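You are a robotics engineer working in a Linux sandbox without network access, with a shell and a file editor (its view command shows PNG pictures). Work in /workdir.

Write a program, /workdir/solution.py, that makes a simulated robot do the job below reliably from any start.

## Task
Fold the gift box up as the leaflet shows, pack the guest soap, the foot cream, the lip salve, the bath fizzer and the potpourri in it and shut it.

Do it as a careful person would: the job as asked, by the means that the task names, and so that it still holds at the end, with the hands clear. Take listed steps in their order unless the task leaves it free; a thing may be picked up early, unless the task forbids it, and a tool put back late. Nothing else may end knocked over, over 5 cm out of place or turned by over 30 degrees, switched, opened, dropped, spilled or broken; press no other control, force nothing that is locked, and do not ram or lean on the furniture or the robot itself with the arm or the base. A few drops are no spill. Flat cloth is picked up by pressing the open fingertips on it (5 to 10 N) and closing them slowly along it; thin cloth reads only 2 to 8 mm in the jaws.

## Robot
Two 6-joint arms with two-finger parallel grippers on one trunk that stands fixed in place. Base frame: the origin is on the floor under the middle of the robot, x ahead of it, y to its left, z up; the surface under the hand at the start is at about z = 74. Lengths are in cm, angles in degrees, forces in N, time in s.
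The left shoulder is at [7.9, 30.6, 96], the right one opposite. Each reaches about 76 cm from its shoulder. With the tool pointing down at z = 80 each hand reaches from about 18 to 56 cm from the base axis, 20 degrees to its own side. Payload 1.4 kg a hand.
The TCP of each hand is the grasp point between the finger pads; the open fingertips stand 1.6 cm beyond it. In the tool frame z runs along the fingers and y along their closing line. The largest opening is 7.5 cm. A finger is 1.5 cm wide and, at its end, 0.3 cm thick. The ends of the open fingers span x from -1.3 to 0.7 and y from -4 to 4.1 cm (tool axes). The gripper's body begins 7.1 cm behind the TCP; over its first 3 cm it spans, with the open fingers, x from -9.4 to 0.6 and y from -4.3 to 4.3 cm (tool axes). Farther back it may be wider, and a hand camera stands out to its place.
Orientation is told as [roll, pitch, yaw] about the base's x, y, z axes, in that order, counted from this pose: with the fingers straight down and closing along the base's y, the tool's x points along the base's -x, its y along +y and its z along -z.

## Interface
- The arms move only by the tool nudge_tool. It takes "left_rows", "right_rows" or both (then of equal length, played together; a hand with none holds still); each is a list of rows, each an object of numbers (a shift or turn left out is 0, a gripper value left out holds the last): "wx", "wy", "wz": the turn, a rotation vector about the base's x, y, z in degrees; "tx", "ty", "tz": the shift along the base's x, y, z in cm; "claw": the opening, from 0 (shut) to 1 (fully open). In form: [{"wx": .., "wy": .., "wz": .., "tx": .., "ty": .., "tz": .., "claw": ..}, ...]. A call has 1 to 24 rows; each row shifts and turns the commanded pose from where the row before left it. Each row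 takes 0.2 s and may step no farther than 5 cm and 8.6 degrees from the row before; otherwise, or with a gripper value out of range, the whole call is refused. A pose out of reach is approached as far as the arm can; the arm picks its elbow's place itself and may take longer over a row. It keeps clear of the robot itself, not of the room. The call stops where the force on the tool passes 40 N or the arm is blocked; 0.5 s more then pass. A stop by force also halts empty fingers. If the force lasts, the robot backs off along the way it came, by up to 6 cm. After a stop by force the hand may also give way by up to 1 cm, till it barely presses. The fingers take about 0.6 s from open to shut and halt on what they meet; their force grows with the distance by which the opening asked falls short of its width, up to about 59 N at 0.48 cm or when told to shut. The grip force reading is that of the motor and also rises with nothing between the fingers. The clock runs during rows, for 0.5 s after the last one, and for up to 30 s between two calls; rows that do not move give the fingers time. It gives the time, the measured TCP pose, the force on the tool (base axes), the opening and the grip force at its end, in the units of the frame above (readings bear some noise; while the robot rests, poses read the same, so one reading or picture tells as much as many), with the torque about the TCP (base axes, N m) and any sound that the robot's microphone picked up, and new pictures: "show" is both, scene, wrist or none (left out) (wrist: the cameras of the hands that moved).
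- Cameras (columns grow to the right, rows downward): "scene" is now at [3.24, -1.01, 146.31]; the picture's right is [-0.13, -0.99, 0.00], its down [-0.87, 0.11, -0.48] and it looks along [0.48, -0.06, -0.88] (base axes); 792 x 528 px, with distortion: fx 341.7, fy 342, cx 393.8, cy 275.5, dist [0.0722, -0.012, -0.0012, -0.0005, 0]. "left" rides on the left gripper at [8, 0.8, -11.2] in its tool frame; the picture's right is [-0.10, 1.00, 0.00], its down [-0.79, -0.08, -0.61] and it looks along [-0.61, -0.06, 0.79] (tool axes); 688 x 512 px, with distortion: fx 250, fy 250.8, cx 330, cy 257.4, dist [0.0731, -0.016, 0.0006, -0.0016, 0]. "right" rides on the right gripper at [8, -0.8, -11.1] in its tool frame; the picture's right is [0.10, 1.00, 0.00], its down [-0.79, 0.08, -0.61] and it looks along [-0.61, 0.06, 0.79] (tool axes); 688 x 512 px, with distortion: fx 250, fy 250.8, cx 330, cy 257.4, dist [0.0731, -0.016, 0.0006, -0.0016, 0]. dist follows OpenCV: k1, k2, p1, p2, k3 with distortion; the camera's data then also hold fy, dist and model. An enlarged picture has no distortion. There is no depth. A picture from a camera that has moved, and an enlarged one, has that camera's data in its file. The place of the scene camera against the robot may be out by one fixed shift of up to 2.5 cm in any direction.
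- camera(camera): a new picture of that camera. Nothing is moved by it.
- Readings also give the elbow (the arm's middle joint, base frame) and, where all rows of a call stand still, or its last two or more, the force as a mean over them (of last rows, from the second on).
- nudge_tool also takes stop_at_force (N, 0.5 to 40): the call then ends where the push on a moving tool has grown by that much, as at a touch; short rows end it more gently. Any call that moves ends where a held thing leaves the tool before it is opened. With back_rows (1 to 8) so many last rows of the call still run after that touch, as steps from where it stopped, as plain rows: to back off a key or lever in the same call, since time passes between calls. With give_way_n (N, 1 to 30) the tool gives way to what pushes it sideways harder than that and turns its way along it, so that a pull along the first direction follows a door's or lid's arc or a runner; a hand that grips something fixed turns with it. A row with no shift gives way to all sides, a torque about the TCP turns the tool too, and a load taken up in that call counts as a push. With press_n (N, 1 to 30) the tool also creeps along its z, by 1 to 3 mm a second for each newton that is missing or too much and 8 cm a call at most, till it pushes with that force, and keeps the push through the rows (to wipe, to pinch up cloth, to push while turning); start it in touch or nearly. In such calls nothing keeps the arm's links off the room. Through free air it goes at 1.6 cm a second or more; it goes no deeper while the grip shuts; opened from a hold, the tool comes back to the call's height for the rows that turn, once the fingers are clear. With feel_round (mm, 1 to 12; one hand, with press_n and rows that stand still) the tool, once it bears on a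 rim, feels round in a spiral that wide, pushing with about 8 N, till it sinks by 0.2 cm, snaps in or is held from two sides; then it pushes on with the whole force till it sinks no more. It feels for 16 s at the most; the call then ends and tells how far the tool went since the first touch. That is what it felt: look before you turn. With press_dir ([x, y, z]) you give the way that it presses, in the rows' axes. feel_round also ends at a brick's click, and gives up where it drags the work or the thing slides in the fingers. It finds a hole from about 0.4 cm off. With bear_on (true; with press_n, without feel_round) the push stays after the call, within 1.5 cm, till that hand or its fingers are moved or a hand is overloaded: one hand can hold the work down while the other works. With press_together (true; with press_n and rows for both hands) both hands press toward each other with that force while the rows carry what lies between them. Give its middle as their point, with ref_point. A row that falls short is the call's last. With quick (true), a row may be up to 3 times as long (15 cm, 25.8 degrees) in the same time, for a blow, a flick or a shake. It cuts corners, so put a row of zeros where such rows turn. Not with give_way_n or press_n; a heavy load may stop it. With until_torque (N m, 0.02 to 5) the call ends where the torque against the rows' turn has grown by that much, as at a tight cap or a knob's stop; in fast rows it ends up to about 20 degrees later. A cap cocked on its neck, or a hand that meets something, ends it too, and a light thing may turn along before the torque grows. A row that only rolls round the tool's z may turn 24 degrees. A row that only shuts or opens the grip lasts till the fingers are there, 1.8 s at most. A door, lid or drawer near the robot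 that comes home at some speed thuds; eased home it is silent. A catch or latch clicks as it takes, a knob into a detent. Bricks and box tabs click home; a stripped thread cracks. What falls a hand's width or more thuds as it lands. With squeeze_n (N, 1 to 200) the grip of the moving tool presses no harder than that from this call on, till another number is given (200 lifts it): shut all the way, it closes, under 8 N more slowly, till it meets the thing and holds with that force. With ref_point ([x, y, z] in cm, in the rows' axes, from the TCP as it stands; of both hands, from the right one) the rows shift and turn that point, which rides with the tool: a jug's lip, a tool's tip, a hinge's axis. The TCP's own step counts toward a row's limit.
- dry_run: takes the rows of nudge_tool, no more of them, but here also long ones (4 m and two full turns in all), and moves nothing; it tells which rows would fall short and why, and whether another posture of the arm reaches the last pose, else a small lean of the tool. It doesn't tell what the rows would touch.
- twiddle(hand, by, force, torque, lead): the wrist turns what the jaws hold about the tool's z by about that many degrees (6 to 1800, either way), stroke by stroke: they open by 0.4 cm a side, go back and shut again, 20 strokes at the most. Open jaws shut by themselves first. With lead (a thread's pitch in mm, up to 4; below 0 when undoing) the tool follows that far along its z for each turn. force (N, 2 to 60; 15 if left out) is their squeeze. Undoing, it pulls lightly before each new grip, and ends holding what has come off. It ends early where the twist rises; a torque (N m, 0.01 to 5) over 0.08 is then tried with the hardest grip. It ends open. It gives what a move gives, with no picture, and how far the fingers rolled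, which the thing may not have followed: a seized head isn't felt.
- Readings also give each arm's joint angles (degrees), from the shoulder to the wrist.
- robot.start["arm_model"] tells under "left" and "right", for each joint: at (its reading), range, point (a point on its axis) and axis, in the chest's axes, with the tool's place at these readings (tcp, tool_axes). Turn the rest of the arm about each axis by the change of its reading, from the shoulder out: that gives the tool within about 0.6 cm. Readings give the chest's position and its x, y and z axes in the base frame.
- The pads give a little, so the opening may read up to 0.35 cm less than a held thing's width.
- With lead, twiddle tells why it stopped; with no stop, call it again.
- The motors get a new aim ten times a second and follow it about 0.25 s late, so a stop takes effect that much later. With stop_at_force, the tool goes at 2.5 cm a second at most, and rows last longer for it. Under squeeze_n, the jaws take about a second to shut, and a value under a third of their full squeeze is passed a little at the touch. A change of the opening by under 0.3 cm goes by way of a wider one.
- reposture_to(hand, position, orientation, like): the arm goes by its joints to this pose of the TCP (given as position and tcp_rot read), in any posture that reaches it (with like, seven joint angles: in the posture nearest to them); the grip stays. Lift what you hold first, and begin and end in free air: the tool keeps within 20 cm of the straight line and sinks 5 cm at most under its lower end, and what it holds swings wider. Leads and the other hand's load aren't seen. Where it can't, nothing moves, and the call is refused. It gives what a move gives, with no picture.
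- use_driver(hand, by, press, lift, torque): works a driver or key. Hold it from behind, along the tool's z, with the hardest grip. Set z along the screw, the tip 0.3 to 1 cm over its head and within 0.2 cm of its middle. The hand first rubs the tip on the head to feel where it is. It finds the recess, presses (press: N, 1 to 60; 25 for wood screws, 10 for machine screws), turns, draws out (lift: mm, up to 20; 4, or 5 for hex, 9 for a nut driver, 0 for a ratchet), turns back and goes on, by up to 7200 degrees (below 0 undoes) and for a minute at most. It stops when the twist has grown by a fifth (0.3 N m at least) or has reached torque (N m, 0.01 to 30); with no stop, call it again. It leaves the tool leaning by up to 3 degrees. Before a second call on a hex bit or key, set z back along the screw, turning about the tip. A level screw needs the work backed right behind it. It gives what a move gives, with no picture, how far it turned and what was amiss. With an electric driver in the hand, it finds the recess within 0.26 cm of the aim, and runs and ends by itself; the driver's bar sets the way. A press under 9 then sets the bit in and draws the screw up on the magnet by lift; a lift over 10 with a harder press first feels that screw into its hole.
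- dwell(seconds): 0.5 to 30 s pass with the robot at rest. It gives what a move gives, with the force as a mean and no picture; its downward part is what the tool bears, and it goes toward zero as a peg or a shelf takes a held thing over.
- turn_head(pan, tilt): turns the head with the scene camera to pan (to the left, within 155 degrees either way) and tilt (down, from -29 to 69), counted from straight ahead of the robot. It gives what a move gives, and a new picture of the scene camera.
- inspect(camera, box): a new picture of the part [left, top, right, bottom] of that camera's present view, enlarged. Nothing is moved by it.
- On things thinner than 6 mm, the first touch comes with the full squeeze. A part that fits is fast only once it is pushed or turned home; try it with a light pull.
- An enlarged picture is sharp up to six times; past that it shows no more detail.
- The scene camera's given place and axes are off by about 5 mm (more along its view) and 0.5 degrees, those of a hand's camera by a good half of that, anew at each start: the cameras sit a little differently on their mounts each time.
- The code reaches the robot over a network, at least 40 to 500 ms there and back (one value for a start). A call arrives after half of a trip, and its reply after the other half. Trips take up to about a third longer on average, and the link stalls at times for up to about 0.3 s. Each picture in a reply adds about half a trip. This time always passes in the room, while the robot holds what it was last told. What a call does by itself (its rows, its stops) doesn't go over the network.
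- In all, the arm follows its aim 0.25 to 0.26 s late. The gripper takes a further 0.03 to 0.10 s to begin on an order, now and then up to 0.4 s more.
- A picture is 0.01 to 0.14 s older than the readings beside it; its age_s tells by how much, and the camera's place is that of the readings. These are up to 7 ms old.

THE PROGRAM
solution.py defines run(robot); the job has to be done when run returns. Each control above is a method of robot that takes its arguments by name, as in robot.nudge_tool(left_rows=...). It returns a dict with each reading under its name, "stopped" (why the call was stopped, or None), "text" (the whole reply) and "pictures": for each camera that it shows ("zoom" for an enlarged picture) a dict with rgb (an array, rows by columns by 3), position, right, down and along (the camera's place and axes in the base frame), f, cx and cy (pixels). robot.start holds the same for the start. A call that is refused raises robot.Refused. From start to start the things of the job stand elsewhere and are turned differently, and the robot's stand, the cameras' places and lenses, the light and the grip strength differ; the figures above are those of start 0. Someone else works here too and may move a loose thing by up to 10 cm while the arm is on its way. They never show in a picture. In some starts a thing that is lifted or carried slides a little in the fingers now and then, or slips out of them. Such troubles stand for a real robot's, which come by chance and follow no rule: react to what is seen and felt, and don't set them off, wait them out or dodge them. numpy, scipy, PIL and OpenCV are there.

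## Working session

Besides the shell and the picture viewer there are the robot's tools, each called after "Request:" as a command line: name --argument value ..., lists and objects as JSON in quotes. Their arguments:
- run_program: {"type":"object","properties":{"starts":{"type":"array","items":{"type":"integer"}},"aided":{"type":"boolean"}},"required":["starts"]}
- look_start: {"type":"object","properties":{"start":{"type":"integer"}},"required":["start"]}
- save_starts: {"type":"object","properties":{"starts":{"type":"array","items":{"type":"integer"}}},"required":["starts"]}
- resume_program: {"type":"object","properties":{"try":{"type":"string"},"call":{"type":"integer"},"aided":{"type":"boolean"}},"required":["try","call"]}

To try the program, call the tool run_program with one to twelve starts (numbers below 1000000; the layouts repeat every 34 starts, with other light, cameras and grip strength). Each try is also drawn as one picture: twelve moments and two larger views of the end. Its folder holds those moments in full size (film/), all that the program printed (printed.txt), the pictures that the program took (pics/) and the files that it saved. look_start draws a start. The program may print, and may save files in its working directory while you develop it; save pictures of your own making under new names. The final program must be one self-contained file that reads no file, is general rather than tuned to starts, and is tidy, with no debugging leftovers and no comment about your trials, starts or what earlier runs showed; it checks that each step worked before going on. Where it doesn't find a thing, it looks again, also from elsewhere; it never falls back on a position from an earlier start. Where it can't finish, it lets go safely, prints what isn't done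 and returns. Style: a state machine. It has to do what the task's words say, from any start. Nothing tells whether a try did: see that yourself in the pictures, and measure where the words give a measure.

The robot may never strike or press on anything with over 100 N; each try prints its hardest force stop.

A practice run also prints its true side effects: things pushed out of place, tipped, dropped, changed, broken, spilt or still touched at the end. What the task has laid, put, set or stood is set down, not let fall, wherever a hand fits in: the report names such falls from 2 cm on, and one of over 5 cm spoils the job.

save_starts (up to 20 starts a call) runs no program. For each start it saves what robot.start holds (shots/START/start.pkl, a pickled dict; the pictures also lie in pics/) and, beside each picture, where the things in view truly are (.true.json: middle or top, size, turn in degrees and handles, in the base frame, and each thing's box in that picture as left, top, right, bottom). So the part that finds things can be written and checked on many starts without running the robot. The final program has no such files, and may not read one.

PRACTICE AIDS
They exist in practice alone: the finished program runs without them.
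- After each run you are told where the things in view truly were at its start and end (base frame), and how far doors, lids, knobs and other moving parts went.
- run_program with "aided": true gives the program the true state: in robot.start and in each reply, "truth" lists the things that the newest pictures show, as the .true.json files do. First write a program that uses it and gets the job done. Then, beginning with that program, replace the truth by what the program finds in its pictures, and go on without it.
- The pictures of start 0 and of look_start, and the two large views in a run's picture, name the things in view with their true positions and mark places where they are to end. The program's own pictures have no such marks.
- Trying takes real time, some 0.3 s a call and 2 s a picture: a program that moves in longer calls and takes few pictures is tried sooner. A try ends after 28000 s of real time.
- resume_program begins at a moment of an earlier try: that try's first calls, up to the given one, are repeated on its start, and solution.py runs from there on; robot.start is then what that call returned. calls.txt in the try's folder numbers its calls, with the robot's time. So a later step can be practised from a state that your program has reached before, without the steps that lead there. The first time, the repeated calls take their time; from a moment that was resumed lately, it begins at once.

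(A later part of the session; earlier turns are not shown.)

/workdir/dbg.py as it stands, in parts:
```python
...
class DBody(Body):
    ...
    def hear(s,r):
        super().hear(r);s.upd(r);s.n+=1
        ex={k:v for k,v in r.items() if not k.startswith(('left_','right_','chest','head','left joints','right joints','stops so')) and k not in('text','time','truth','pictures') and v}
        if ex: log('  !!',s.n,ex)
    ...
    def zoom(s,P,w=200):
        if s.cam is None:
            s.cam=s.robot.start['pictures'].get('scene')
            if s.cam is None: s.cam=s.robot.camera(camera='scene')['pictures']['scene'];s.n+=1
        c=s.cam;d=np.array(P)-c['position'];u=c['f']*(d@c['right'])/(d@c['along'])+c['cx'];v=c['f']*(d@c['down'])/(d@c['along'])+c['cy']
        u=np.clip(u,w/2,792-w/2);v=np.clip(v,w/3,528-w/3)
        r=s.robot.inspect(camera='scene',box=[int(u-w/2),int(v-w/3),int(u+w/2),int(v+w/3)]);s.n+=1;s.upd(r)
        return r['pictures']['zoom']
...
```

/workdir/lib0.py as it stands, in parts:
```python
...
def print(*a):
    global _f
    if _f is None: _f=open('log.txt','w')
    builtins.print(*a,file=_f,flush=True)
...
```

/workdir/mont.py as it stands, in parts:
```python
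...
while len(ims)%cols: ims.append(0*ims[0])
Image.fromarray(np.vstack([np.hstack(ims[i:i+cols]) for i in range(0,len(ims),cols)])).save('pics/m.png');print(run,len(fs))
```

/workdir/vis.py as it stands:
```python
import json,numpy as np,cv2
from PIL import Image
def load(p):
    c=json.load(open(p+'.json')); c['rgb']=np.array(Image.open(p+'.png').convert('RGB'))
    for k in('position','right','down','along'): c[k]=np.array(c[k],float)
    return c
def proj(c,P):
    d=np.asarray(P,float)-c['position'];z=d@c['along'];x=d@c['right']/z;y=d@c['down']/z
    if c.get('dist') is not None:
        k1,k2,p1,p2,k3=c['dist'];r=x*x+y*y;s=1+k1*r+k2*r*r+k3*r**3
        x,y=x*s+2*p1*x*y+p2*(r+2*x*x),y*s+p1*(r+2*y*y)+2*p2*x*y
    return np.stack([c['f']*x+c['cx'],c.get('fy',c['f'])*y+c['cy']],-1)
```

Request:
run_program --starts '[0,1,2,3,4,5,6,7,8,9]' --aided true

```text
start 0: the program ran to its end; ended at 3 s after 3 calls; force stops 0; side effects: none; picture: runs/047_start0/film.png
truly, at the start (base frame, cm): gift box middle [42.8, -14.4, 74.1], turned -22.0 degrees; guest soap middle [36.8, -38.8, 75.0], turned -4.0 degrees; gift box inside top [42.8, -14.3, 74.3], turned -22.0 degrees; foot cream middle [54.9, -48.8, 75.0], turned -142.0 degrees; lip salve middle [57.5, -39.0, 74.8], turned -171.0 degrees; bath fizzer middle [49.0, 37.0, 75.0], turned 44.0 degrees; potpourri middle [28.2, 11.4, 75.0], turned 17.0 degrees; gift box inner wall middle [36.2, -30.6, 74.1], turned to 0.0 degrees (shut 90.0, open 0.0); gift box wall top middle [37.3, -28.0, 74.1], turned to -0.0 degrees (shut 90.0, open 0.0); gift box front wall middle [38.4, -25.3, 74.1], turned to -0.0 degrees (shut 90.0, open 0.0); gift box left front ear middle [28.0, -21.1, 74.1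], turned to -0.0 degrees (shut 90.0, open 0.0); gift box right front ear middle [48.7, -29.5, 74.1], turned to -0.0 degrees (shut 90.0, open 0.0); gift box left side middle [32.4, -10.2, 74.1], turned to 0.0 degrees (shut 90.0, open 0.0); gift box right side middle [53.2, -18.6, 74.1], turned to 0.0 degrees (shut 90.0, open 0.0); gift box left lid wing middle [42.0, 11.0, 74.1], turned to 0.0 degrees (shut 90.0, open 0.0); gift box back wall middle [47.1, -3.5, 74.1], turned to -0.0 degrees (shut 90.0, open 0.0)
truly, at the end (base frame, cm): gift box middle [42.8, -14.4, 74.1], turned -22.0 degrees; guest soap middle [36.8, -38.8, 75.0], turned -4.0 degrees; gift box inside top [42.8, -14.3, 74.3], turned -22.0 degrees; foot cream middle [54.9, -48.8, 75.0], turned -142.0 degrees; lip salve middle [57.5, -39.0, 74.8], turned -171.0 degrees; bath fizzer middle [49.0, 37.0, 75.0], turned 44.0 degrees; potpourri middle [28.2, 11.4, 75.0], turned 17.0 degrees; gift box inner wall middle [36.2, -30.6, 74.1], turned to 0.0 degrees (shut 90.0, open 0.0); gift box wall top middle [37.3, -28.0, 74.1], turned to -0.0 degrees (shut 90.0, open 0.0); gift box left front ear middle [28.0, -21.1, 74.1], turned to -0.0 degrees (shut 90.0, open 0.0); gift box front wall middle [38.4, -25.3, 74.1], turned to -0.0 degrees (shut 90.0, open 0.0); gift box right front ear middle [48.7, -29.5, 74.1], turned to -0.0 degrees (shut 90.0, open 0.0)
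truly, parts that move: gift box inner wall turns from 90 (shut) to 0 (open) degrees: 0 at the start, 0 to 0 on the way, 0 at the end; gift box wall top turns from 90 (shut) to 0 (open) degrees: -0 at the start, -0 to -0 on the way, -0 at the end; gift box front wall turns from 90 (shut) to 0 (open) degrees: -0 at the start, -0 to -0 on the way, -0 at the end; gift box left front ear turns from 90 (shut) to 0 (open) degrees: -0 at the start, -0 to -0 on the way, -0 at the end; gift box right front ear turns from 90 (shut) to 0 (open) degrees: -0 at the start, -0 to -0 on the way, -0 at the end; gift box left side turns from 90 (shut) to 0 (open) degrees: 0 at the start, 0 to 0 on the way, 0 at the end; gift box right side turns from 90 (shut) to 0 (open) degrees: 0 at the start, 0 to 0 on the way, 0 at the end; gift box left lid wing turns from 90 (shut) to 0 (open) degrees: 0 at the start, 0 to 0 on the way, 0 at the end

start 1: the program ran to its end; ended at 20 s after 51 calls; force stops 0; side effects: none; picture: runs/047_start1/film.png
truly, at the start (base frame, cm): gift box middle [37.3, 1.4, 74.1], turned 5.0 degrees; guest soap middle [28.0, -28.6, 75.0], turned 35.0 degrees; gift box inside top [37.3, 1.6, 74.3], turned 5.0 degrees; foot cream middle [46.4, -26.6, 75.0], turned -51.0 degrees; lip salve middle [44.1, -41.9, 74.8], turned 8.0 degrees; bath fizzer middle [41.1, 45.9, 75.0], turned -169.0 degrees; potpourri middle [58.6, 37.3, 75.0], turned 101.0 degrees; gift box lid flap middle [34.3, 35.0, 74.1], turned to 0.0 degrees (shut 90.0, open 0.0); gift box lid middle [35.3, 24.3, 74.1], turned to 0.0 degrees (shut 90.0, open 0.0); gift box right lid wing middle [45.4, 25.5, 74.1], turned to 0.0 degrees (shut 90.0, open 0.0); gift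 box left lid wing middle [25.1, 23.7, 74.1], turned to 0.0 degrees (shut 90.0, open 0.0); gift box inner wall middle [38.8, -15.9, 74.1], turned to 0.0 degrees (shut 90.0, open 0.0); gift box back wall middle [36.2, 13.1, 74.1], turned to -0.0 degrees (shut 90.0, open 0.0); gift box left front ear middle [27.1, -11.2, 74.1], turned to -0.0 degrees (shut 90.0, open 0.0); gift box wall top middle [38.5, -13.1, 74.1], turned to -0.0 degrees (shut 90.0, open 0.0); gift box right back ear middle [47.4, 14.1, 74.1], turned to 0.0 degrees (shut 90.0, open 0.0)
truly, at the end (base frame, cm): gift box middle [37.3, 1.4, 74.1], turned 5.0 degrees; guest soap middle [28.0, -28.6, 75.0], turned 35.0 degrees; gift box inside top [37.3, 1.6, 74.3], turned 5.0 degrees; foot cream middle [46.4, -26.6, 75.0], turned -51.0 degrees; lip salve middle [44.1, -41.9, 74.8], turned 8.0 degrees; bath fizzer middle [41.1, 45.9, 75.0], turned -169.0 degrees; potpourri middle [58.6, 37.3, 75.0], turned 101.0 degrees; gift box lid flap middle [34.3, 35.0, 74.1], turned to 0.0 degrees (shut 90.0, open 0.0); gift box left lid wing middle [25.1, 23.7, 74.1], turned to 0.0 degrees (shut 90.0, open 0.0); gift box lid middle [35.3, 24.3, 74.1], turned to 0.0 degrees (shut 90.0, open 0.0); gift box right lid wing middle [45.4, 25.5, 74.1], turned to 0.0 degrees (shut 90.0, open 0.0); gift box left back ear middle [25.1, 12.1, 74.1], turned to 0.0 degrees (shut 90.0, open 0.0); gift box inner wall middle [38.8, -15.9, 74.1], turned to 0.0 degrees (shut 90.0, open 0.0); gift box left front ear middle [27.1, -11.2, 74.1], turned to -0.0 degrees (shut 90.0, open 0.0); gift box back wall middle [36.2, 13.1, 74.1], turned to -0.0 degrees (shut 90.0, open 0.0)
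truly, parts that move: gift box lid flap turns from 90 (shut) to 0 (open) degrees: 0 at the start, 0 to 0 on the way, 0 at the end; gift box lid turns from 90 (shut) to 0 (open) degrees: 0 at the start, 0 to 0 on the way, 0 at the end; gift box right lid wing turns from 90 (shut) to 0 (open) degrees: 0 at the start, 0 to 0 on the way, 0 at the end; gift box left lid wing turns from 90 (shut) to 0 (open) degrees: 0 at the start, 0 to 0 on the way, 0 at the end; gift box inner wall turns from 90 (shut) to 0 (open) degrees: 0 at the start, 0 to 0 on the way, 0 at the end; gift box back wall turns from 90 (shut) to 0 (open) degrees: -0 at the start, -0 to -0 on the way, -0 at the end; gift box left front ear turns from 90 (shut) to 0 (open) degrees: -0 at the start, -0 to -0 on the way, -0 at the end; gift box wall top turns from 90 (shut) to 0 (open) degrees: -0 at the start, -0 to -0 on the way, -0 at the end

start 2: the program ran to its end; ended at 5 s after 3 calls; force stops 0; side effects: none; picture: runs/047_start2/film.png
truly, at the start (base frame, cm): gift box middle [45.3, -1.1, 74.1], turned 28.0 degrees; guest soap middle [55.8, -38.1, 75.0], turned -134.0 degrees; gift box inside top [45.2, -0.9, 74.3], turned 28.0 degrees; foot cream middle [34.6, -32.4, 75.0], turned -4.0 degrees; lip salve middle [58.0, -28.0, 74.8], turned 119.0 degrees; bath fizzer middle [37.7, 39.4, 75.0], turned -123.0 degrees; potpourri middle [54.7, 33.8, 75.0], turned -62.0 degrees; gift box left side middle [35.4, -6.4, 74.1], turned to 0.0 degrees (shut 90.0, open 0.0); gift box left back ear middle [29.9, 3.9, 74.1], turned to 0.0 degrees (shut 90.0, open 0.0); gift box left front ear middle [41.0, -16.7, 74.1], turned to -0.0 degrees (shut 90.0, open 0.0); gift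 box left lid wing middle [25.4, 14.6, 74.1], turned to 0.0 degrees (shut 90.0, open 0.0); gift box back wall middle [39.8, 9.3, 74.1], turned to -0.0 degrees (shut 90.0, open 0.0); gift box lid middle [34.5, 19.1, 74.1], turned to 0.0 degrees (shut 90.0, open 0.0); gift box front wall middle [50.8, -11.4, 74.1], turned to -0.0 degrees (shut 90.0, open 0.0); gift box wall top middle [52.2, -14.0, 74.1], turned to -0.0 degrees (shut 90.0, open 0.0); gift box lid flap middle [29.4, 28.6, 74.1], turned to 0.0 degrees (shut 90.0, open 0.0)
truly, at the end (base frame, cm): gift box middle [45.3, -1.1, 74.1], turned 28.0 degrees; guest soap middle [55.8, -38.1, 75.0], turned -134.0 degrees; gift box inside top [45.2, -0.9, 74.3], turned 28.0 degrees; foot cream middle [34.6, -32.4, 75.0], turned -4.0 degrees; lip salve middle [58.0, -28.0, 74.8], turned 119.0 degrees; bath fizzer middle [37.7, 39.4, 75.0], turned -123.0 degrees; potpourri middle [54.7, 33.8, 75.0], turned -62.0 degrees; gift box lid flap middle [29.4, 28.6, 74.1], turned to 0.0 degrees (shut 90.0, open 0.0); gift box lid middle [34.5, 19.1, 74.1], turned to 0.0 degrees (shut 90.0, open 0.0); gift box right lid wing middle [43.3, 24.2, 74.1], turned to 0.0 degrees (shut 90.0, open 0.0); gift box left lid wing middle [25.4, 14.6, 74.1], turned to 0.0 degrees (shut 90.0, open 0.0); gift box left front ear middle [41.0, -16.7, 74.1], turned to -0.0 degrees (shut 90.0, open 0.0)
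truly, parts that move: gift box left side turns from 90 (shut) to 0 (open) degrees: 0 at the start, 0 to 0 on the way, 0 at the end; gift box left back ear turns from 90 (shut) to 0 (open) degrees: 0 at the start, 0 to 0 on the way, 0 at the end; gift box left front ear turns from 90 (shut) to 0 (open) degrees: -0 at the start, -0 to -0 on the way, -0 at the end; gift box left lid wing turns from 90 (shut) to 0 (open) degrees: 0 at the start, 0 to 0 on the way, 0 at the end; gift box back wall turns from 90 (shut) to 0 (open) degrees: -0 at the start, -0 to -0 on the way, -0 at the end; gift box lid turns from 90 (shut) to 0 (open) degrees: 0 at the start, 0 to 0 on the way, 0 at the end; gift box front wall turns from 90 (shut) to 0 (open) degrees: -0 at the start, -0 to -0 on the way, -0 at the end; gift box wall top turns from 90 (shut) to 0 (open) degrees: -0 at the start, -0 to -0 on the way, -0 at the end

start 3: the program ran to its end; ended at 5 s after 3 calls; force stops 0; side effects: none; picture: runs/047_start3/film.png
truly, at the start (base frame, cm): gift box middle [43.6, -15.7, 74.1], turned -17.0 degrees; guest soap middle [35.7, -46.4, 75.0], turned -35.0 degrees; gift box inside top [43.6, -15.5, 74.3], turned -17.0 degrees; foot cream middle [49.3, -47.5, 75.0], turned 84.0 degrees; lip salve middle [73.8, -29.7, 74.8], turned -96.0 degrees; bath fizzer middle [40.7, 25.8, 75.0], turned 86.0 degrees; potpourri middle [53.4, 29.1, 75.0], turned 90.0 degrees; gift box left back ear middle [36.4, -1.2, 74.1], turned to 0.0 degrees (shut 90.0, open 0.0); gift box left lid wing middle [40.8, 9.6, 74.1], turned to 0.0 degrees (shut 90.0, open 0.0); gift box left side middle [32.9, -12.3, 74.1], turned to 0.0 degrees (shut 90.0, open 0.0);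 gift box left front ear middle [29.3, -23.5, 74.1], turned to -0.0 degrees (shut 90.0, open 0.0); gift box front wall middle [40.0, -26.9, 74.1], turned to -0.0 degrees (shut 90.0, open 0.0); gift box wall top middle [39.2, -29.6, 74.1], turned to -0.0 degrees (shut 90.0, open 0.0); gift box inner wall middle [38.3, -32.3, 74.1], turned to 0.0 degrees (shut 90.0, open 0.0); gift box back wall middle [47.1, -4.5, 74.1], turned to -0.0 degrees (shut 90.0, open 0.0); gift box lid middle [50.4, 6.2, 74.1], turned to 0.0 degrees (shut 90.0, open 0.0)
truly, at the end (base frame, cm): gift box middle [43.6, -15.7, 74.1], turned -17.0 degrees; guest soap middle [35.7, -46.4, 75.0], turned -35.0 degrees; gift box inside top [43.6, -15.5, 74.3], turned -17.0 degrees; foot cream middle [49.3, -47.5, 75.0], turned 84.0 degrees; lip salve middle [73.8, -29.7, 74.8], turned -96.0 degrees; bath fizzer middle [40.7, 25.8, 75.0], turned 86.0 degrees; potpourri middle [53.4, 29.1, 75.0], turned 90.0 degrees; gift box inner wall middle [38.3, -32.3, 74.1], turned to 0.0 degrees (shut 90.0, open 0.0); gift box left front ear middle [29.3, -23.5, 74.1], turned to -0.0 degrees (shut 90.0, open 0.0); gift box wall top middle [39.2, -29.6, 74.1], turned to -0.0 degrees (shut 90.0, open 0.0); gift box front wall middle [40.0, -26.9, 74.1], turned to -0.0 degrees (shut 90.0, open 0.0); gift box right front ear middle [50.7, -30.3, 74.1], turned to -0.0 degrees (shut 90.0, open 0.0); gift box left side middle [32.9, -12.3, 74.1], turned to 0.0 degrees (shut 90.0, open 0.0)
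truly, parts that move: gift box left back ear turns from 90 (shut) to 0 (open) degrees: 0 at the start, 0 to 0 on the way, 0 at the end; gift box left lid wing turns from 90 (shut) to 0 (open) degrees: 0 at the start, 0 to 0 on the way, 0 at the end; gift box left side turns from 90 (shut) to 0 (open) degrees: 0 at the start, 0 to 0 on the way, 0 at the end; gift box left front ear turns from 90 (shut) to 0 (open) degrees: -0 at the start, -0 to -0 on the way, -0 at the end; gift box front wall turns from 90 (shut) to 0 (open) degrees: -0 at the start, -0 to -0 on the way, -0 at the end; gift box wall top turns from 90 (shut) to 0 (open) degrees: -0 at the start, -0 to -0 on the way, -0 at the end; gift box inner wall turns from 90 (shut) to 0 (open) degrees: 0 at the start, 0 to 0 on the way, 0 at the end; gift box back wall turns from 90 (shut) to 0 (open) degrees: -0 at the start, -0 to -0 on the way, -0 at the end

start 4: the program ran to its end; ended at 6 s after 3 calls; force stops 0; side effects: none; picture: runs/047_start4/film.png
truly, at the start (base frame, cm): gift box middle [50.1, -7.8, 74.1], turned -24.0 degrees; guest soap middle [41.4, -42.3, 75.0], turned -79.0 degrees; gift box inside top [50.2, -7.6, 74.3], turned -24.0 degrees; foot cream middle [51.8, -36.8, 75.0], turned 77.0 degrees; lip salve middle [43.4, -34.9, 74.8], turned 161.0 degrees; bath fizzer middle [33.9, 13.2, 75.0], turned 168.0 degrees; potpourri middle [37.2, 20.2, 75.0], turned 87.0 degrees; gift box inner wall middle [42.9, -23.7, 74.1], turned to 0.0 degrees (shut 90.0, open 0.0); gift box wall top middle [44.1, -21.1, 74.1], turned to -0.0 degrees (shut 90.0, open 0.0); gift box left front ear middle [35.0, -13.8, 74.1], turned to -0.0 degrees (shut 90.0, open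 0.0); gift box front wall middle [45.3, -18.5, 74.1], turned to -0.0 degrees (shut 90.0, open 0.0); gift box left side middle [39.9, -3.1, 74.1], turned to 0.0 degrees (shut 90.0, open 0.0); gift box left back ear middle [44.8, 7.5, 74.1], turned to 0.0 degrees (shut 90.0, open 0.0); gift box right front ear middle [55.4, -23.1, 74.1], turned to -0.0 degrees (shut 90.0, open 0.0); gift box left lid wing middle [50.5, 17.6, 74.1], turned to 0.0 degrees (shut 90.0, open 0.0); gift box back wall middle [55.0, 2.9, 74.1], turned to -0.0 degrees (shut 90.0, open 0.0)
truly, at the end (base frame, cm): gift box middle [50.1, -7.8, 74.1], turned -24.0 degrees; guest soap middle [41.4, -42.3, 75.0], turned -79.0 degrees; gift box inside top [50.2, -7.6, 74.3], turned -24.0 degrees; foot cream middle [51.8, -36.8, 75.0], turned 77.0 degrees; lip salve middle [43.4, -34.9, 74.8], turned 161.0 degrees; bath fizzer middle [33.9, 13.2, 75.0], turned 168.0 degrees; potpourri middle [37.2, 20.2, 75.0], turned 87.0 degrees; gift box inner wall middle [42.9, -23.7, 74.1], turned to 0.0 degrees (shut 90.0, open 0.0); gift box wall top middle [44.1, -21.1, 74.1], turned to -0.0 degrees (shut 90.0, open 0.0); gift box left front ear middle [35.0, -13.8, 74.1], turned to -0.0 degrees (shut 90.0, open 0.0)
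truly, parts that move: gift box inner wall turns from 90 (shut) to 0 (open) degrees: 0 at the start, 0 to 0 on the way, 0 at the end; gift box wall top turns from 90 (shut) to 0 (open) degrees: -0 at the start, -0 to -0 on the way, -0 at the end; gift box left front ear turns from 90 (shut) to 0 (open) degrees: -0 at the start, -0 to -0 on the way, -0 at the end; gift box front wall turns from 90 (shut) to 0 (open) degrees: -0 at the start, -0 to -0 on the way, -0 at the end; gift box left side turns from 90 (shut) to 0 (open) degrees: 0 at the start, 0 to 0 on the way, 0 at the end; gift box left back ear turns from 90 (shut) to 0 (open) degrees: 0 at the start, 0 to 0 on the way, 0 at the end; gift box right front ear turns from 90 (shut) to 0 (open) degrees: -0 at the start, -0 to -0 on the way, -0 at the end; gift box left lid wing turns from 90 (shut) to 0 (open) degrees: 0 at the start, 0 to 0 on the way, 0 at the end

start 5: the program ran to its end; ended at 5 s after 3 calls; force stops 0; side effects: none; picture: runs/047_start5/film.png
truly, at the start (base frame, cm): gift box middle [35.4, 1.1, 74.1], turned -1.0 degrees; guest soap middle [33.6, -31.7, 75.0], turned -98.0 degrees; gift box inside top [35.4, 1.2, 74.3], turned -1.0 degrees; foot cream middle [50.8, -44.2, 75.0], turned -55.0 degrees; lip salve middle [50.1, -25.9, 74.8], turned 77.0 degrees; bath fizzer middle [54.4, 30.8, 75.0], turned 106.0 degrees; potpourri middle [45.3, 44.3, 75.0], turned -86.0 degrees; gift box back wall middle [35.6, 12.8, 74.1], turned to -0.0 degrees (shut 90.0, open 0.0); gift box left back ear middle [24.4, 12.9, 74.1], turned to 0.0 degrees (shut 90.0, open 0.0); gift box left side middle [24.2, 1.2, 74.1], turned to 0.0 degrees (shut 90.0, open 0.0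); gift box lid middle [35.8, 24.0, 74.1], turned to 0.0 degrees (shut 90.0, open 0.0); gift box left lid wing middle [25.6, 24.5, 74.1], turned to 0.0 degrees (shut 90.0, open 0.0); gift box inner wall middle [35.2, -16.4, 74.1], turned to 0.0 degrees (shut 90.0, open 0.0); gift box wall top middle [35.2, -13.6, 74.1], turned to -0.0 degrees (shut 90.0, open 0.0); gift box right back ear middle [46.8, 12.6, 74.1], turned to 0.0 degrees (shut 90.0, open 0.0); gift box left front ear middle [24.1, -10.5, 74.1], turned to -0.0 degrees (shut 90.0, open 0.0)
truly, at the end (base frame, cm): gift box middle [35.4, 1.1, 74.1], turned -1.0 degrees; guest soap middle [33.6, -31.7, 75.0], turned -98.0 degrees; gift box inside top [35.4, 1.2, 74.3], turned -1.0 degrees; foot cream middle [50.8, -44.2, 75.0], turned -55.0 degrees; lip salve middle [50.1, -25.9, 74.8], turned 77.0 degrees; bath fizzer middle [54.4, 30.8, 75.0], turned 106.0 degrees; potpourri middle [45.3, 44.3, 75.0], turned -86.0 degrees; gift box lid flap middle [35.9, 34.7, 74.1], turned to 0.0 degrees (shut 90.0, open 0.0); gift box left lid wing middle [25.6, 24.5, 74.1], turned to 0.0 degrees (shut 90.0, open 0.0); gift box lid middle [35.8, 24.0, 74.1], turned to 0.0 degrees (shut 90.0, open 0.0); gift box left back ear middle [24.4, 12.9, 74.1], turned to 0.0 degrees (shut 90.0, open 0.0); gift box right lid wing middle [46.0, 24.2, 74.1], turned to 0.0 degrees (shut 90.0, open 0.0); gift box inner wall middle [35.2, -16.4, 74.1], turned to 0.0 degrees (shut 90.0, open 0.0); gift box back wall middle [35.6, 12.8, 74.1], turned to -0.0 degrees (shut 90.0, open 0.0); gift box left front ear middle [24.1, -10.5, 74.1], turned to -0.0 degrees (shut 90.0, open 0.0); gift box wall top middle [35.2, -13.6, 74.1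], turned to -0.0 degrees (shut 90.0, open 0.0)
truly, parts that move: gift box back wall turns from 90 (shut) to 0 (open) degrees: -0 at the start, -0 to -0 on the way, -0 at the end; gift box left back ear turns from 90 (shut) to 0 (open) degrees: 0 at the start, 0 to 0 on the way, 0 at the end; gift box left side turns from 90 (shut) to 0 (open) degrees: 0 at the start, 0 to 0 on the way, 0 at the end; gift box lid turns from 90 (shut) to 0 (open) degrees: 0 at the start, 0 to 0 on the way, 0 at the end; gift box left lid wing turns from 90 (shut) to 0 (open) degrees: 0 at the start, 0 to 0 on the way, 0 at the end; gift box inner wall turns from 90 (shut) to 0 (open) degrees: 0 at the start, 0 to 0 on the way, 0 at the end; gift box wall top turns from 90 (shut) to 0 (open) degrees: -0 at the start, -0 to -0 on the way, -0 at the end; gift box right back ear turns from 90 (shut) to 0 (open) degrees: 0 at the start, 0 to 0 on the way, 0 at the end

start 6: the program ran to its end; ended at 4 s after 3 calls; force stops 0; side effects: none; picture: runs/047_start6/film.png
truly, at the start (base frame, cm): gift box middle [50.7, -0.3, 74.1], turned 16.0 degrees; guest soap middle [69.4, -25.2, 75.0], turned -111.0 degrees; gift box inside top [50.7, -0.2, 74.3], turned 16.0 degrees; foot cream middle [36.6, -19.4, 75.0], turned -83.0 degrees; lip salve middle [43.1, -41.4, 74.8], turned 164.0 degrees; bath fizzer middle [55.8, 43.6, 75.0], turned -50.0 degrees; potpourri middle [40.7, 42.0, 75.0], turned 59.0 degrees; gift box left front ear middle [43.3, -14.8, 74.1], turned to -0.0 degrees (shut 90.0, open 0.0); gift box left side middle [39.9, -3.5, 74.1], turned to 0.0 degrees (shut 90.0, open 0.0); gift box front wall middle [54.0, -11.6, 74.1], turned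 to -0.0 degrees (shut 90.0, open 0.0); gift box wall top middle [54.8, -14.4, 74.1], turned to -0.0 degrees (shut 90.0, open 0.0); gift box inner wall middle [55.6, -17.1, 74.1], turned to 0.0 degrees (shut 90.0, open 0.0); gift box lid flap middle [41.2, 32.0, 74.1], turned to 0.0 degrees (shut 90.0, open 0.0); gift box left back ear middle [36.7, 7.7, 74.1], turned to 0.0 degrees (shut 90.0, open 0.0); gift box right front ear middle [64.8, -8.4, 74.1], turned to -0.0 degrees (shut 90.0, open 0.0); gift box back wall middle [47.4, 10.9, 74.1], turned to -0.0 degrees (shut 90.0, open 0.0)
truly, at the end (base frame, cm): gift box middle [50.7, -0.3, 74.1], turned 16.0 degrees; guest soap middle [69.4, -25.2, 75.0], turned -111.0 degrees; gift box inside top [50.7, -0.2, 74.3], turned 16.0 degrees; foot cream middle [36.6, -19.4, 75.0], turned -83.0 degrees; lip salve middle [43.1, -41.4, 74.8], turned 164.0 degrees; bath fizzer middle [55.8, 43.6, 75.0], turned -50.0 degrees; potpourri middle [40.7, 42.0, 75.0], turned 59.0 degrees; gift box lid flap middle [41.2, 32.0, 74.1], turned to 0.0 degrees (shut 90.0, open 0.0); gift box left lid wing middle [34.4, 19.1, 74.1], turned to 0.0 degrees (shut 90.0, open 0.0); gift box lid middle [44.2, 21.7, 74.1], turned to 0.0 degrees (shut 90.0, open 0.0)
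truly, parts that move: gift box left front ear turns from 90 (shut) to 0 (open) degrees: -0 at the start, -0 to -0 on the way, -0 at the end; gift box left side turns from 90 (shut) to 0 (open) degrees: 0 at the start, 0 to 0 on the way, 0 at the end; gift box front wall turns from 90 (shut) to 0 (open) degrees: -0 at the start, -0 to -0 on the way, -0 at the end; gift box wall top turns from 90 (shut) to 0 (open) degrees: -0 at the start, -0 to -0 on the way, -0 at the end; gift box inner wall turns from 90 (shut) to 0 (open) degrees: 0 at the start, 0 to 0 on the way, 0 at the end; gift box lid flap turns from 90 (shut) to 0 (open) degrees: 0 at the start, 0 to 0 on the way, 0 at the end; gift box left back ear turns from 90 (shut) to 0 (open) degrees: 0 at the start, 0 to 0 on the way, 0 at the end; gift box right front ear turns from 90 (shut) to 0 (open) degrees: -0 at the start, -0 to -0 on the way, -0 at the end

start 7: the program ran to its end; ended at 4 s after 3 calls; force stops 0; side effects: none; picture: runs/047_start7/film.png
truly, at the start (base frame, cm): gift box middle [36.7, 12.2, 74.1], turned -160.0 degrees; guest soap middle [29.0, -30.3, 75.0], turned 86.0 degrees; gift box inside top [36.8, 12.0, 74.3], turned -160.0 degrees; foot cream middle [38.2, -39.5, 75.0], turned 28.0 degrees; lip salve middle [60.8, -30.4, 74.8], turned 6.0 degrees; bath fizzer middle [37.7, 38.4, 75.0], turned 51.0 degrees; potpourri middle [51.9, 36.1, 75.0], turned -179.0 degrees; gift box right side middle [26.2, 8.3, 74.1], turned to 0.0 degrees (shut 90.0, open 0.0); gift box right front ear middle [22.2, 19.4, 74.1], turned to -0.0 degrees (shut 90.0, open 0.0); gift box front wall middle [32.7, 23.2, 74.1], turned to -0.0 degrees (shut 90.0, open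 0.0); gift box wall top middle [31.8, 25.9, 74.1], turned to -0.0 degrees (shut 90.0, open 0.0); gift box right back ear middle [30.2, -2.6, 74.1], turned to 0.0 degrees (shut 90.0, open 0.0); gift box back wall middle [40.7, 1.1, 74.1], turned to -0.0 degrees (shut 90.0, open 0.0); gift box inner wall middle [30.8, 28.6, 74.1], turned to 0.0 degrees (shut 90.0, open 0.0); gift box left side middle [47.3, 16.0, 74.1], turned to 0.0 degrees (shut 90.0, open 0.0); gift box left front ear middle [43.3, 27.0, 74.1], turned to -0.0 degrees (shut 90.0, open 0.0)
truly, at the end (base frame, cm): gift box middle [36.7, 12.2, 74.1], turned -160.0 degrees; guest soap middle [29.0, -30.3, 75.0], turned 86.0 degrees; gift box inside top [36.8, 12.0, 74.3], turned -160.0 degrees; foot cream middle [38.2, -39.5, 75.0], turned 28.0 degrees; lip salve middle [60.8, -30.4, 74.8], turned 6.0 degrees; bath fizzer middle [37.7, 38.4, 75.0], turned 51.0 degrees; potpourri middle [51.9, 36.1, 75.0], turned -179.0 degrees; gift box inner wall middle [30.8, 28.6, 74.1], turned to 0.0 degrees (shut 90.0, open 0.0); gift box wall top middle [31.8, 25.9, 74.1], turned to -0.0 degrees (shut 90.0, open 0.0); gift box front wall middle [32.7, 23.2, 74.1], turned to -0.0 degrees (shut 90.0, open 0.0); gift box right front ear middle [22.2, 19.4, 74.1], turned to -0.0 degrees (shut 90.0, open 0.0); gift box left front ear middle [43.3, 27.0, 74.1], turned to -0.0 degrees (shut 90.0, open 0.0); gift box right lid wing middle [35.1, -13.2, 74.1], turned to 0.0 degrees (shut 90.0, open 0.0)
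truly, parts that move: gift box right side turns from 90 (shut) to 0 (open) degrees: 0 at the start, 0 to 0 on the way, 0 at the end; gift box right front ear turns from 90 (shut) to 0 (open) degrees: -0 at the start, -0 to -0 on the way, -0 at the end; gift box front wall turns from 90 (shut) to 0 (open) degrees: -0 at the start, -0 to -0 on the way, -0 at the end; gift box wall top turns from 90 (shut) to 0 (open) degrees: -0 at the start, -0 to -0 on the way, -0 at the end; gift box right back ear turns from 90 (shut) to 0 (open) degrees: 0 at the start, 0 to 0 on the way, 0 at the end; gift box back wall turns from 90 (shut) to 0 (open) degrees: -0 at the start, -0 to -0 on the way, -0 at the end; gift box inner wall turns from 90 (shut) to 0 (open) degrees: 0 at the start, 0 to 0 on the way, 0 at the end; gift box left side turns from 90 (shut) to 0 (open) degrees: 0 at the start, 0 to 0 on the way, 0 at the end

start 8: the program ran to its end; ended at 4 s after 3 calls; force stops 0; side effects: none; picture: runs/047_start8/film.png
truly, at the start (base frame, cm): gift box middle [36.1, -15.5, 74.1], turned 2.0 degrees; guest soap middle [32.0, -46.9, 75.0], turned -132.0 degrees; gift box inside top [36.0, -15.3, 74.3], turned 2.0 degrees; foot cream middle [48.2, -41.7, 75.0], turned -42.0 degrees; lip salve middle [67.4, -35.0, 74.8], turned -157.0 degrees; bath fizzer middle [53.7, 27.3, 75.0], turned 59.0 degrees; potpourri middle [37.6, 29.6, 75.0], turned -145.0 degrees; gift box inner wall middle [36.5, -32.9, 74.1], turned to 0.0 degrees (shut 90.0, open 0.0); gift box wall top middle [36.5, -30.1, 74.1], turned to -0.0 degrees (shut 90.0, open 0.0); gift box front wall middle [36.4, -27.2, 74.1], turned to -0.0 degrees (shut 90.0, open 0.0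); gift box left front ear middle [25.2, -27.5, 74.1], turned to -0.0 degrees (shut 90.0, open 0.0); gift box right front ear middle [47.6, -26.9, 74.1], turned to -0.0 degrees (shut 90.0, open 0.0); gift box left side middle [24.8, -15.8, 74.1], turned to -0.0 degrees (shut 90.0, open 0.0); gift box lid flap middle [35.1, 18.2, 74.1], turned to 0.0 degrees (shut 90.0, open 0.0); gift box right side middle [47.3, -15.2, 74.1], turned to 0.0 degrees (shut 90.0, open 0.0); gift box back wall middle [35.7, -3.8, 74.1], turned to -0.0 degrees (shut 90.0, open 0.0)
truly, at the end (base frame, cm): gift box middle [36.1, -15.5, 74.1], turned 2.0 degrees; guest soap middle [32.0, -46.9, 75.0], turned -132.0 degrees; gift box inside top [36.0, -15.3, 74.3], turned 2.0 degrees; foot cream middle [48.2, -41.7, 75.0], turned -42.0 degrees; lip salve middle [67.4, -35.0, 74.8], turned -157.0 degrees; bath fizzer middle [53.7, 27.3, 75.0], turned 59.0 degrees; potpourri middle [37.6, 29.6, 75.0], turned -145.0 degrees; gift box left front ear middle [25.2, -27.5, 74.1], turned to -0.0 degrees (shut 90.0, open 0.0); gift box inner wall middle [36.5, -32.9, 74.1], turned to 0.0 degrees (shut 90.0, open 0.0); gift box wall top middle [36.5, -30.1, 74.1], turned to -0.0 degrees (shut 90.0, open 0.0); gift box front wall middle [36.4, -27.2, 74.1], turned to -0.0 degrees (shut 90.0, open 0.0); gift box left side middle [24.8, -15.8, 74.1], turned to -0.0 degrees (shut 90.0, open 0.0); gift box lid flap middle [35.1, 18.2, 74.1], turned to 0.0 degrees (shut 90.0, open 0.0); gift box right front ear middle [47.6, -26.9, 74.1], turned to -0.0 degrees (shut 90.0, open 0.0)
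truly, parts that move: gift box inner wall turns from 90 (shut) to 0 (open) degrees: 0 at the start, 0 to 0 on the way, 0 at the end; gift box wall top turns from 90 (shut) to 0 (open) degrees: -0 at the start, -0 to -0 on the way, -0 at the end; gift box front wall turns from 90 (shut) to 0 (open) degrees: -0 at the start, -0 to -0 on the way, -0 at the end; gift box left front ear turns from 90 (shut) to 0 (open) degrees: -0 at the start, -0 to -0 on the way, -0 at the end; gift box right front ear turns from 90 (shut) to 0 (open) degrees: -0 at the start, -0 to -0 on the way, -0 at the end; gift box left side turns from 90 (shut) to 0 (open) degrees: -0 at the start, -0 to -0 on the way, -0 at the end; gift box lid flap turns from 90 (shut) to 0 (open) degrees: 0 at the start, 0 to 0 on the way, 0 at the end; gift box right side turns from 90 (shut) to 0 (open) degrees: 0 at the start, 0 to 0 on the way, 0 at the end

start 9: the program ran to its end; ended at 6 s after 3 calls; force stops 0; side effects: none; picture: runs/047_start9/film.png
truly, at the start (base frame, cm): gift box middle [42.5, -7.5, 74.1], turned -1.0 degrees; guest soap middle [50.3, -32.5, 75.0], turned 91.0 degrees; gift box inside top [42.5, -7.4, 74.3], turned -1.0 degrees; foot cream middle [28.8, -29.9, 75.0], turned -88.0 degrees; lip salve middle [36.9, -38.0, 74.8], turned -151.0 degrees; bath fizzer middle [32.7, 35.5, 75.0], turned -148.0 degrees; potpourri middle [57.0, 28.7, 75.0], turned -102.0 degrees; gift box left back ear middle [31.6, 4.4, 74.1], turned to 0.0 degrees (shut 90.0, open 0.0); gift box left side middle [31.3, -7.3, 74.1], turned to 0.0 degrees (shut 90.0, open 0.0); gift box left lid wing middle [32.8, 16.0, 74.1], turned to 0.0 degrees (shut 90.0, open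 0.0); gift box back wall middle [42.8, 4.2, 74.1], turned to -0.0 degrees (shut 90.0, open 0.0); gift box lid middle [43.0, 15.4, 74.1], turned to 0.0 degrees (shut 90.0, open 0.0); gift box left front ear middle [31.1, -19.0, 74.1], turned to -0.0 degrees (shut 90.0, open 0.0); gift box right back ear middle [54.0, 3.9, 74.1], turned to 0.0 degrees (shut 90.0, open 0.0); gift box front wall middle [42.3, -19.3, 74.1], turned to -0.0 degrees (shut 90.0, open 0.0); gift box lid flap middle [43.2, 26.1, 74.1], turned to 0.0 degrees (shut 90.0, open 0.0)
truly, at the end (base frame, cm): gift box middle [42.5, -7.5, 74.1], turned -1.0 degrees; guest soap middle [50.3, -32.5, 75.0], turned 91.0 degrees; gift box inside top [42.5, -7.4, 74.3], turned -1.0 degrees; foot cream middle [28.8, -29.9, 75.0], turned -88.0 degrees; lip salve middle [36.9, -38.0, 74.8], turned -151.0 degrees; bath fizzer middle [32.7, 35.5, 75.0], turned -148.0 degrees; potpourri middle [57.0, 28.7, 75.0], turned -102.0 degrees; gift box left front ear middle [31.1, -19.0, 74.1], turned to -0.0 degrees (shut 90.0, open 0.0); gift box inner wall middle [42.1, -25.0, 74.1], turned to 0.0 degrees (shut 90.0, open 0.0); gift box lid flap middle [43.2, 26.1, 74.1], turned to 0.0 degrees (shut 90.0, open 0.0); gift box wall top middle [42.2, -22.1, 74.1], turned to -0.0 degrees (shut 90.0, open 0.0); gift box left lid wing middle [32.8, 16.0, 74.1], turned to 0.0 degrees (shut 90.0, open 0.0); gift box front wall middle [42.3, -19.3, 74.1], turned to -0.0 degrees (shut 90.0, open 0.0)
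truly, parts that move: gift box left back ear turns from 90 (shut) to 0 (open) degrees: 0 at the start, 0 to 0 on the way, 0 at the end; gift box left side turns from 90 (shut) to 0 (open) degrees: 0 at the start, 0 to 0 on the way, 0 at the end; gift box left lid wing turns from 90 (shut) to 0 (open) degrees: 0 at the start, 0 to 0 on the way, 0 at the end; gift box back wall turns from 90 (shut) to 0 (open) degrees: -0 at the start, -0 to -0 on the way, -0 at the end; gift box lid turns from 90 (shut) to 0 (open) degrees: 0 at the start, 0 to 0 on the way, 0 at the end; gift box left front ear turns from 90 (shut) to 0 (open) degrees: -0 at the start, -0 to -0 on the way, -0 at the end; gift box right back ear turns from 90 (shut) to 0 (open) degrees: 0 at the start, 0 to 0 on the way, 0 at the end; gift box front wall turns from 90 (shut) to 0 (open) degrees: -0 at the start, -0 to -0 on the way, -0 at the end
```

```bash
cd /workdir
cat runs/047_start1/log.txt | cut -c1-330; python3 - <<'E'
import pickle,numpy as np,cv2
from vis import *
ims=[]
for n in range(10):
    o=pickle.load(open(f'runs/047_start{n}/out.pkl','rb'));c=o['scene']['pictures']['scene']
    if n==0: print({k:(v if k!='rgb' else v.shape) for k,v in o['zoom'].items()})
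    k=3.2
    xs=95-np.arange(int(90*k))/k;ys=80-np.arange(int(160*k))/k
    P=np.stack(np.broadcast_arrays(xs[:,None],ys[None],74.),-1);uv=proj(c,P).astype('f4')
    im=cv2.remap(c['rgb'],uv[...,0],uv[...,1],cv2.INTER_LINEAR)
    for x in range(20,81,10):
        for y in range(-60,61,10): cv2.circle(im,(int((80-y)*k),int((95-x)*k)),2 if (x,y)==(40,0) else 1,(0,0,255),-1)
    cv2.putText(im,str(n),(3,20),0,.7,(255,0,0),2);ims.append(im)
ims+=[ims[0]*0]*2
Image.fromarray(np.vstack([np.hstack(ims[i:i+3]) for i in range(0,12,3)])).save('pics/m.png')
E
```

```text
[1] park l:[20.9 44.9 100. ] e[-0.1 -0.1 0. ] r[0 0 0] F[4 3 3] w7.50 g0 r:[21. -44.9 100.1] e[-0. 0.1 0.1] r[0 0 0] F[3 -1 2] w7.50 g0 box[37.3, 1.4, 74.1]5
right hand would fall short: row 2 (row 2: the arm would meet the robot's body; short by 10.7 cm and 36.0 degrees; no clear posture reaches the last pose from here)
0 0 ['.', 'B', 'B', 'B']
right hand would fall short: row 2 (row 2: the arm would meet the robot's body; short by 13.1 cm and 44.0 degrees; no clear posture reaches the last pose from here)
0 20 ['B', 'B', 'B', 'B']
right hand would fall short: row 2 (row 2: the arm would meet the robot's body; short by 14.6 cm and 52.0 degrees; no clear posture reaches the last pose from here)
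0 35 ['B', 'B', 'B', 'B']
-8 0 ['.', 'B', 'B', 'B']
-8 20 ['B', 'B', 'B', 'B']
-8 35 ['B', 'B', 'B', 'B']
-16 0 ['.', 'B', 'B', 'B']
-16 20 ['B', 'B', 'B', 'B']
-16 35 ['B', 'B', 'B', 'B']
-24 0 ['.', 'B', 'B', 'B']
-24 20 ['B', 'B', 'B', 'B']
-24 35 ['B', 'B', 'B', 'B']
{'position': array([ 3.5000e+00, -1.0000e-02,  1.4649e+02]), 'right': array([-0.0015, -1.    ,  0.    ]), 'down': array([-0.8658,  0.0013, -0.5004]), 'along': array([ 5.004e-01, -8.000e-04, -8.658e-01]), 'f': 753.0, 'cx': 338.7, 'cy': 264.7, 'age_s': 0.034, 'rgb': (524, 792, 3)}
```

View /workdir/pics/m.png

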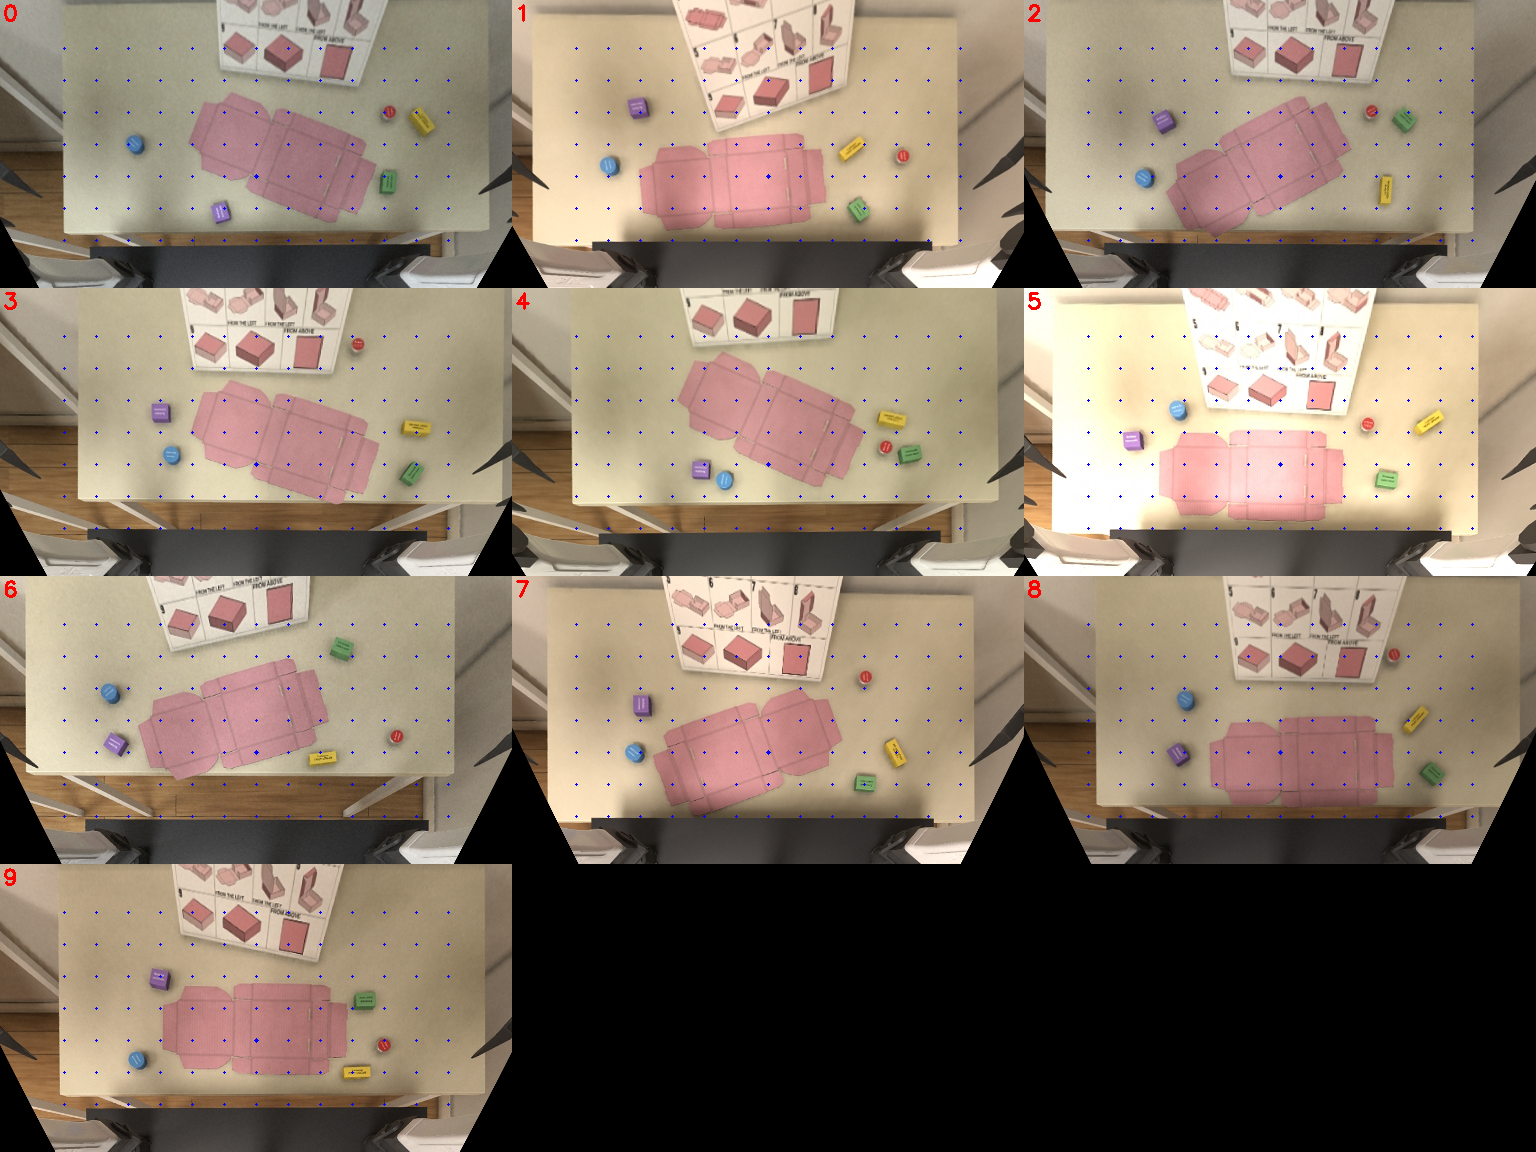

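```bash
cd /workdir
ls runs/033_start35/pics | grep zoom | tail -8 | tr '\n' ' '; ls runs/043_start35/pics | grep zoom | tail -12 | tr '\n' ' '; python3 - <<'E'
import pickle,numpy as np,cv2,glob
from vis import *
def pk(im):
    f=cv2.GaussianBlur(im.astype('f4'),(0,0),1);R,G,B=f.transpose(2,0,1);r=(R-G)/(R+G+20);b=(B-G)/(B+G+20)
    return r+np.minimum(0,b+.05)-np.maximum(0,b-.08)
ims=[pickle.load(open(f'runs/047_start{n}/out.pkl','rb'))['zoom']['rgb'] for n in (5,6)]
ims+=[np.array(Image.open(f).convert('RGB')) for f in (sorted(glob.glob('runs/033_start35/pics/*zoom.png'))[-4],sorted(glob.glob('runs/043_start35/pics/*zoom.png'))[-1])]
ims=[cv2.resize(i,(792,528)) for i in ims]
o=np.vstack([np.hstack([i,np.repeat(np.clip(pk(i)*900+40,0,255).astype('u1')[...,None],3,2)]) for i in ims])
Image.fromarray(cv2.resize(o,None,fx=.7,fy=.7,interpolation=cv2.INTER_AREA)).save('pics/m.png')
E
```

```text
114_zoom.json 114_zoom.png 128_zoom.json 128_zoom.png 135_zoom.json 135_zoom.png 144_zoom.json 144_zoom.png 183_zoom.json 183_zoom.png 189_zoom.json 189_zoom.png 191_zoom.json 191_zoom.png 192_zoom.json 192_zoom.png 196_zoom.json 196_zoom.png 202_zoom.json 202_zoom.png 
```

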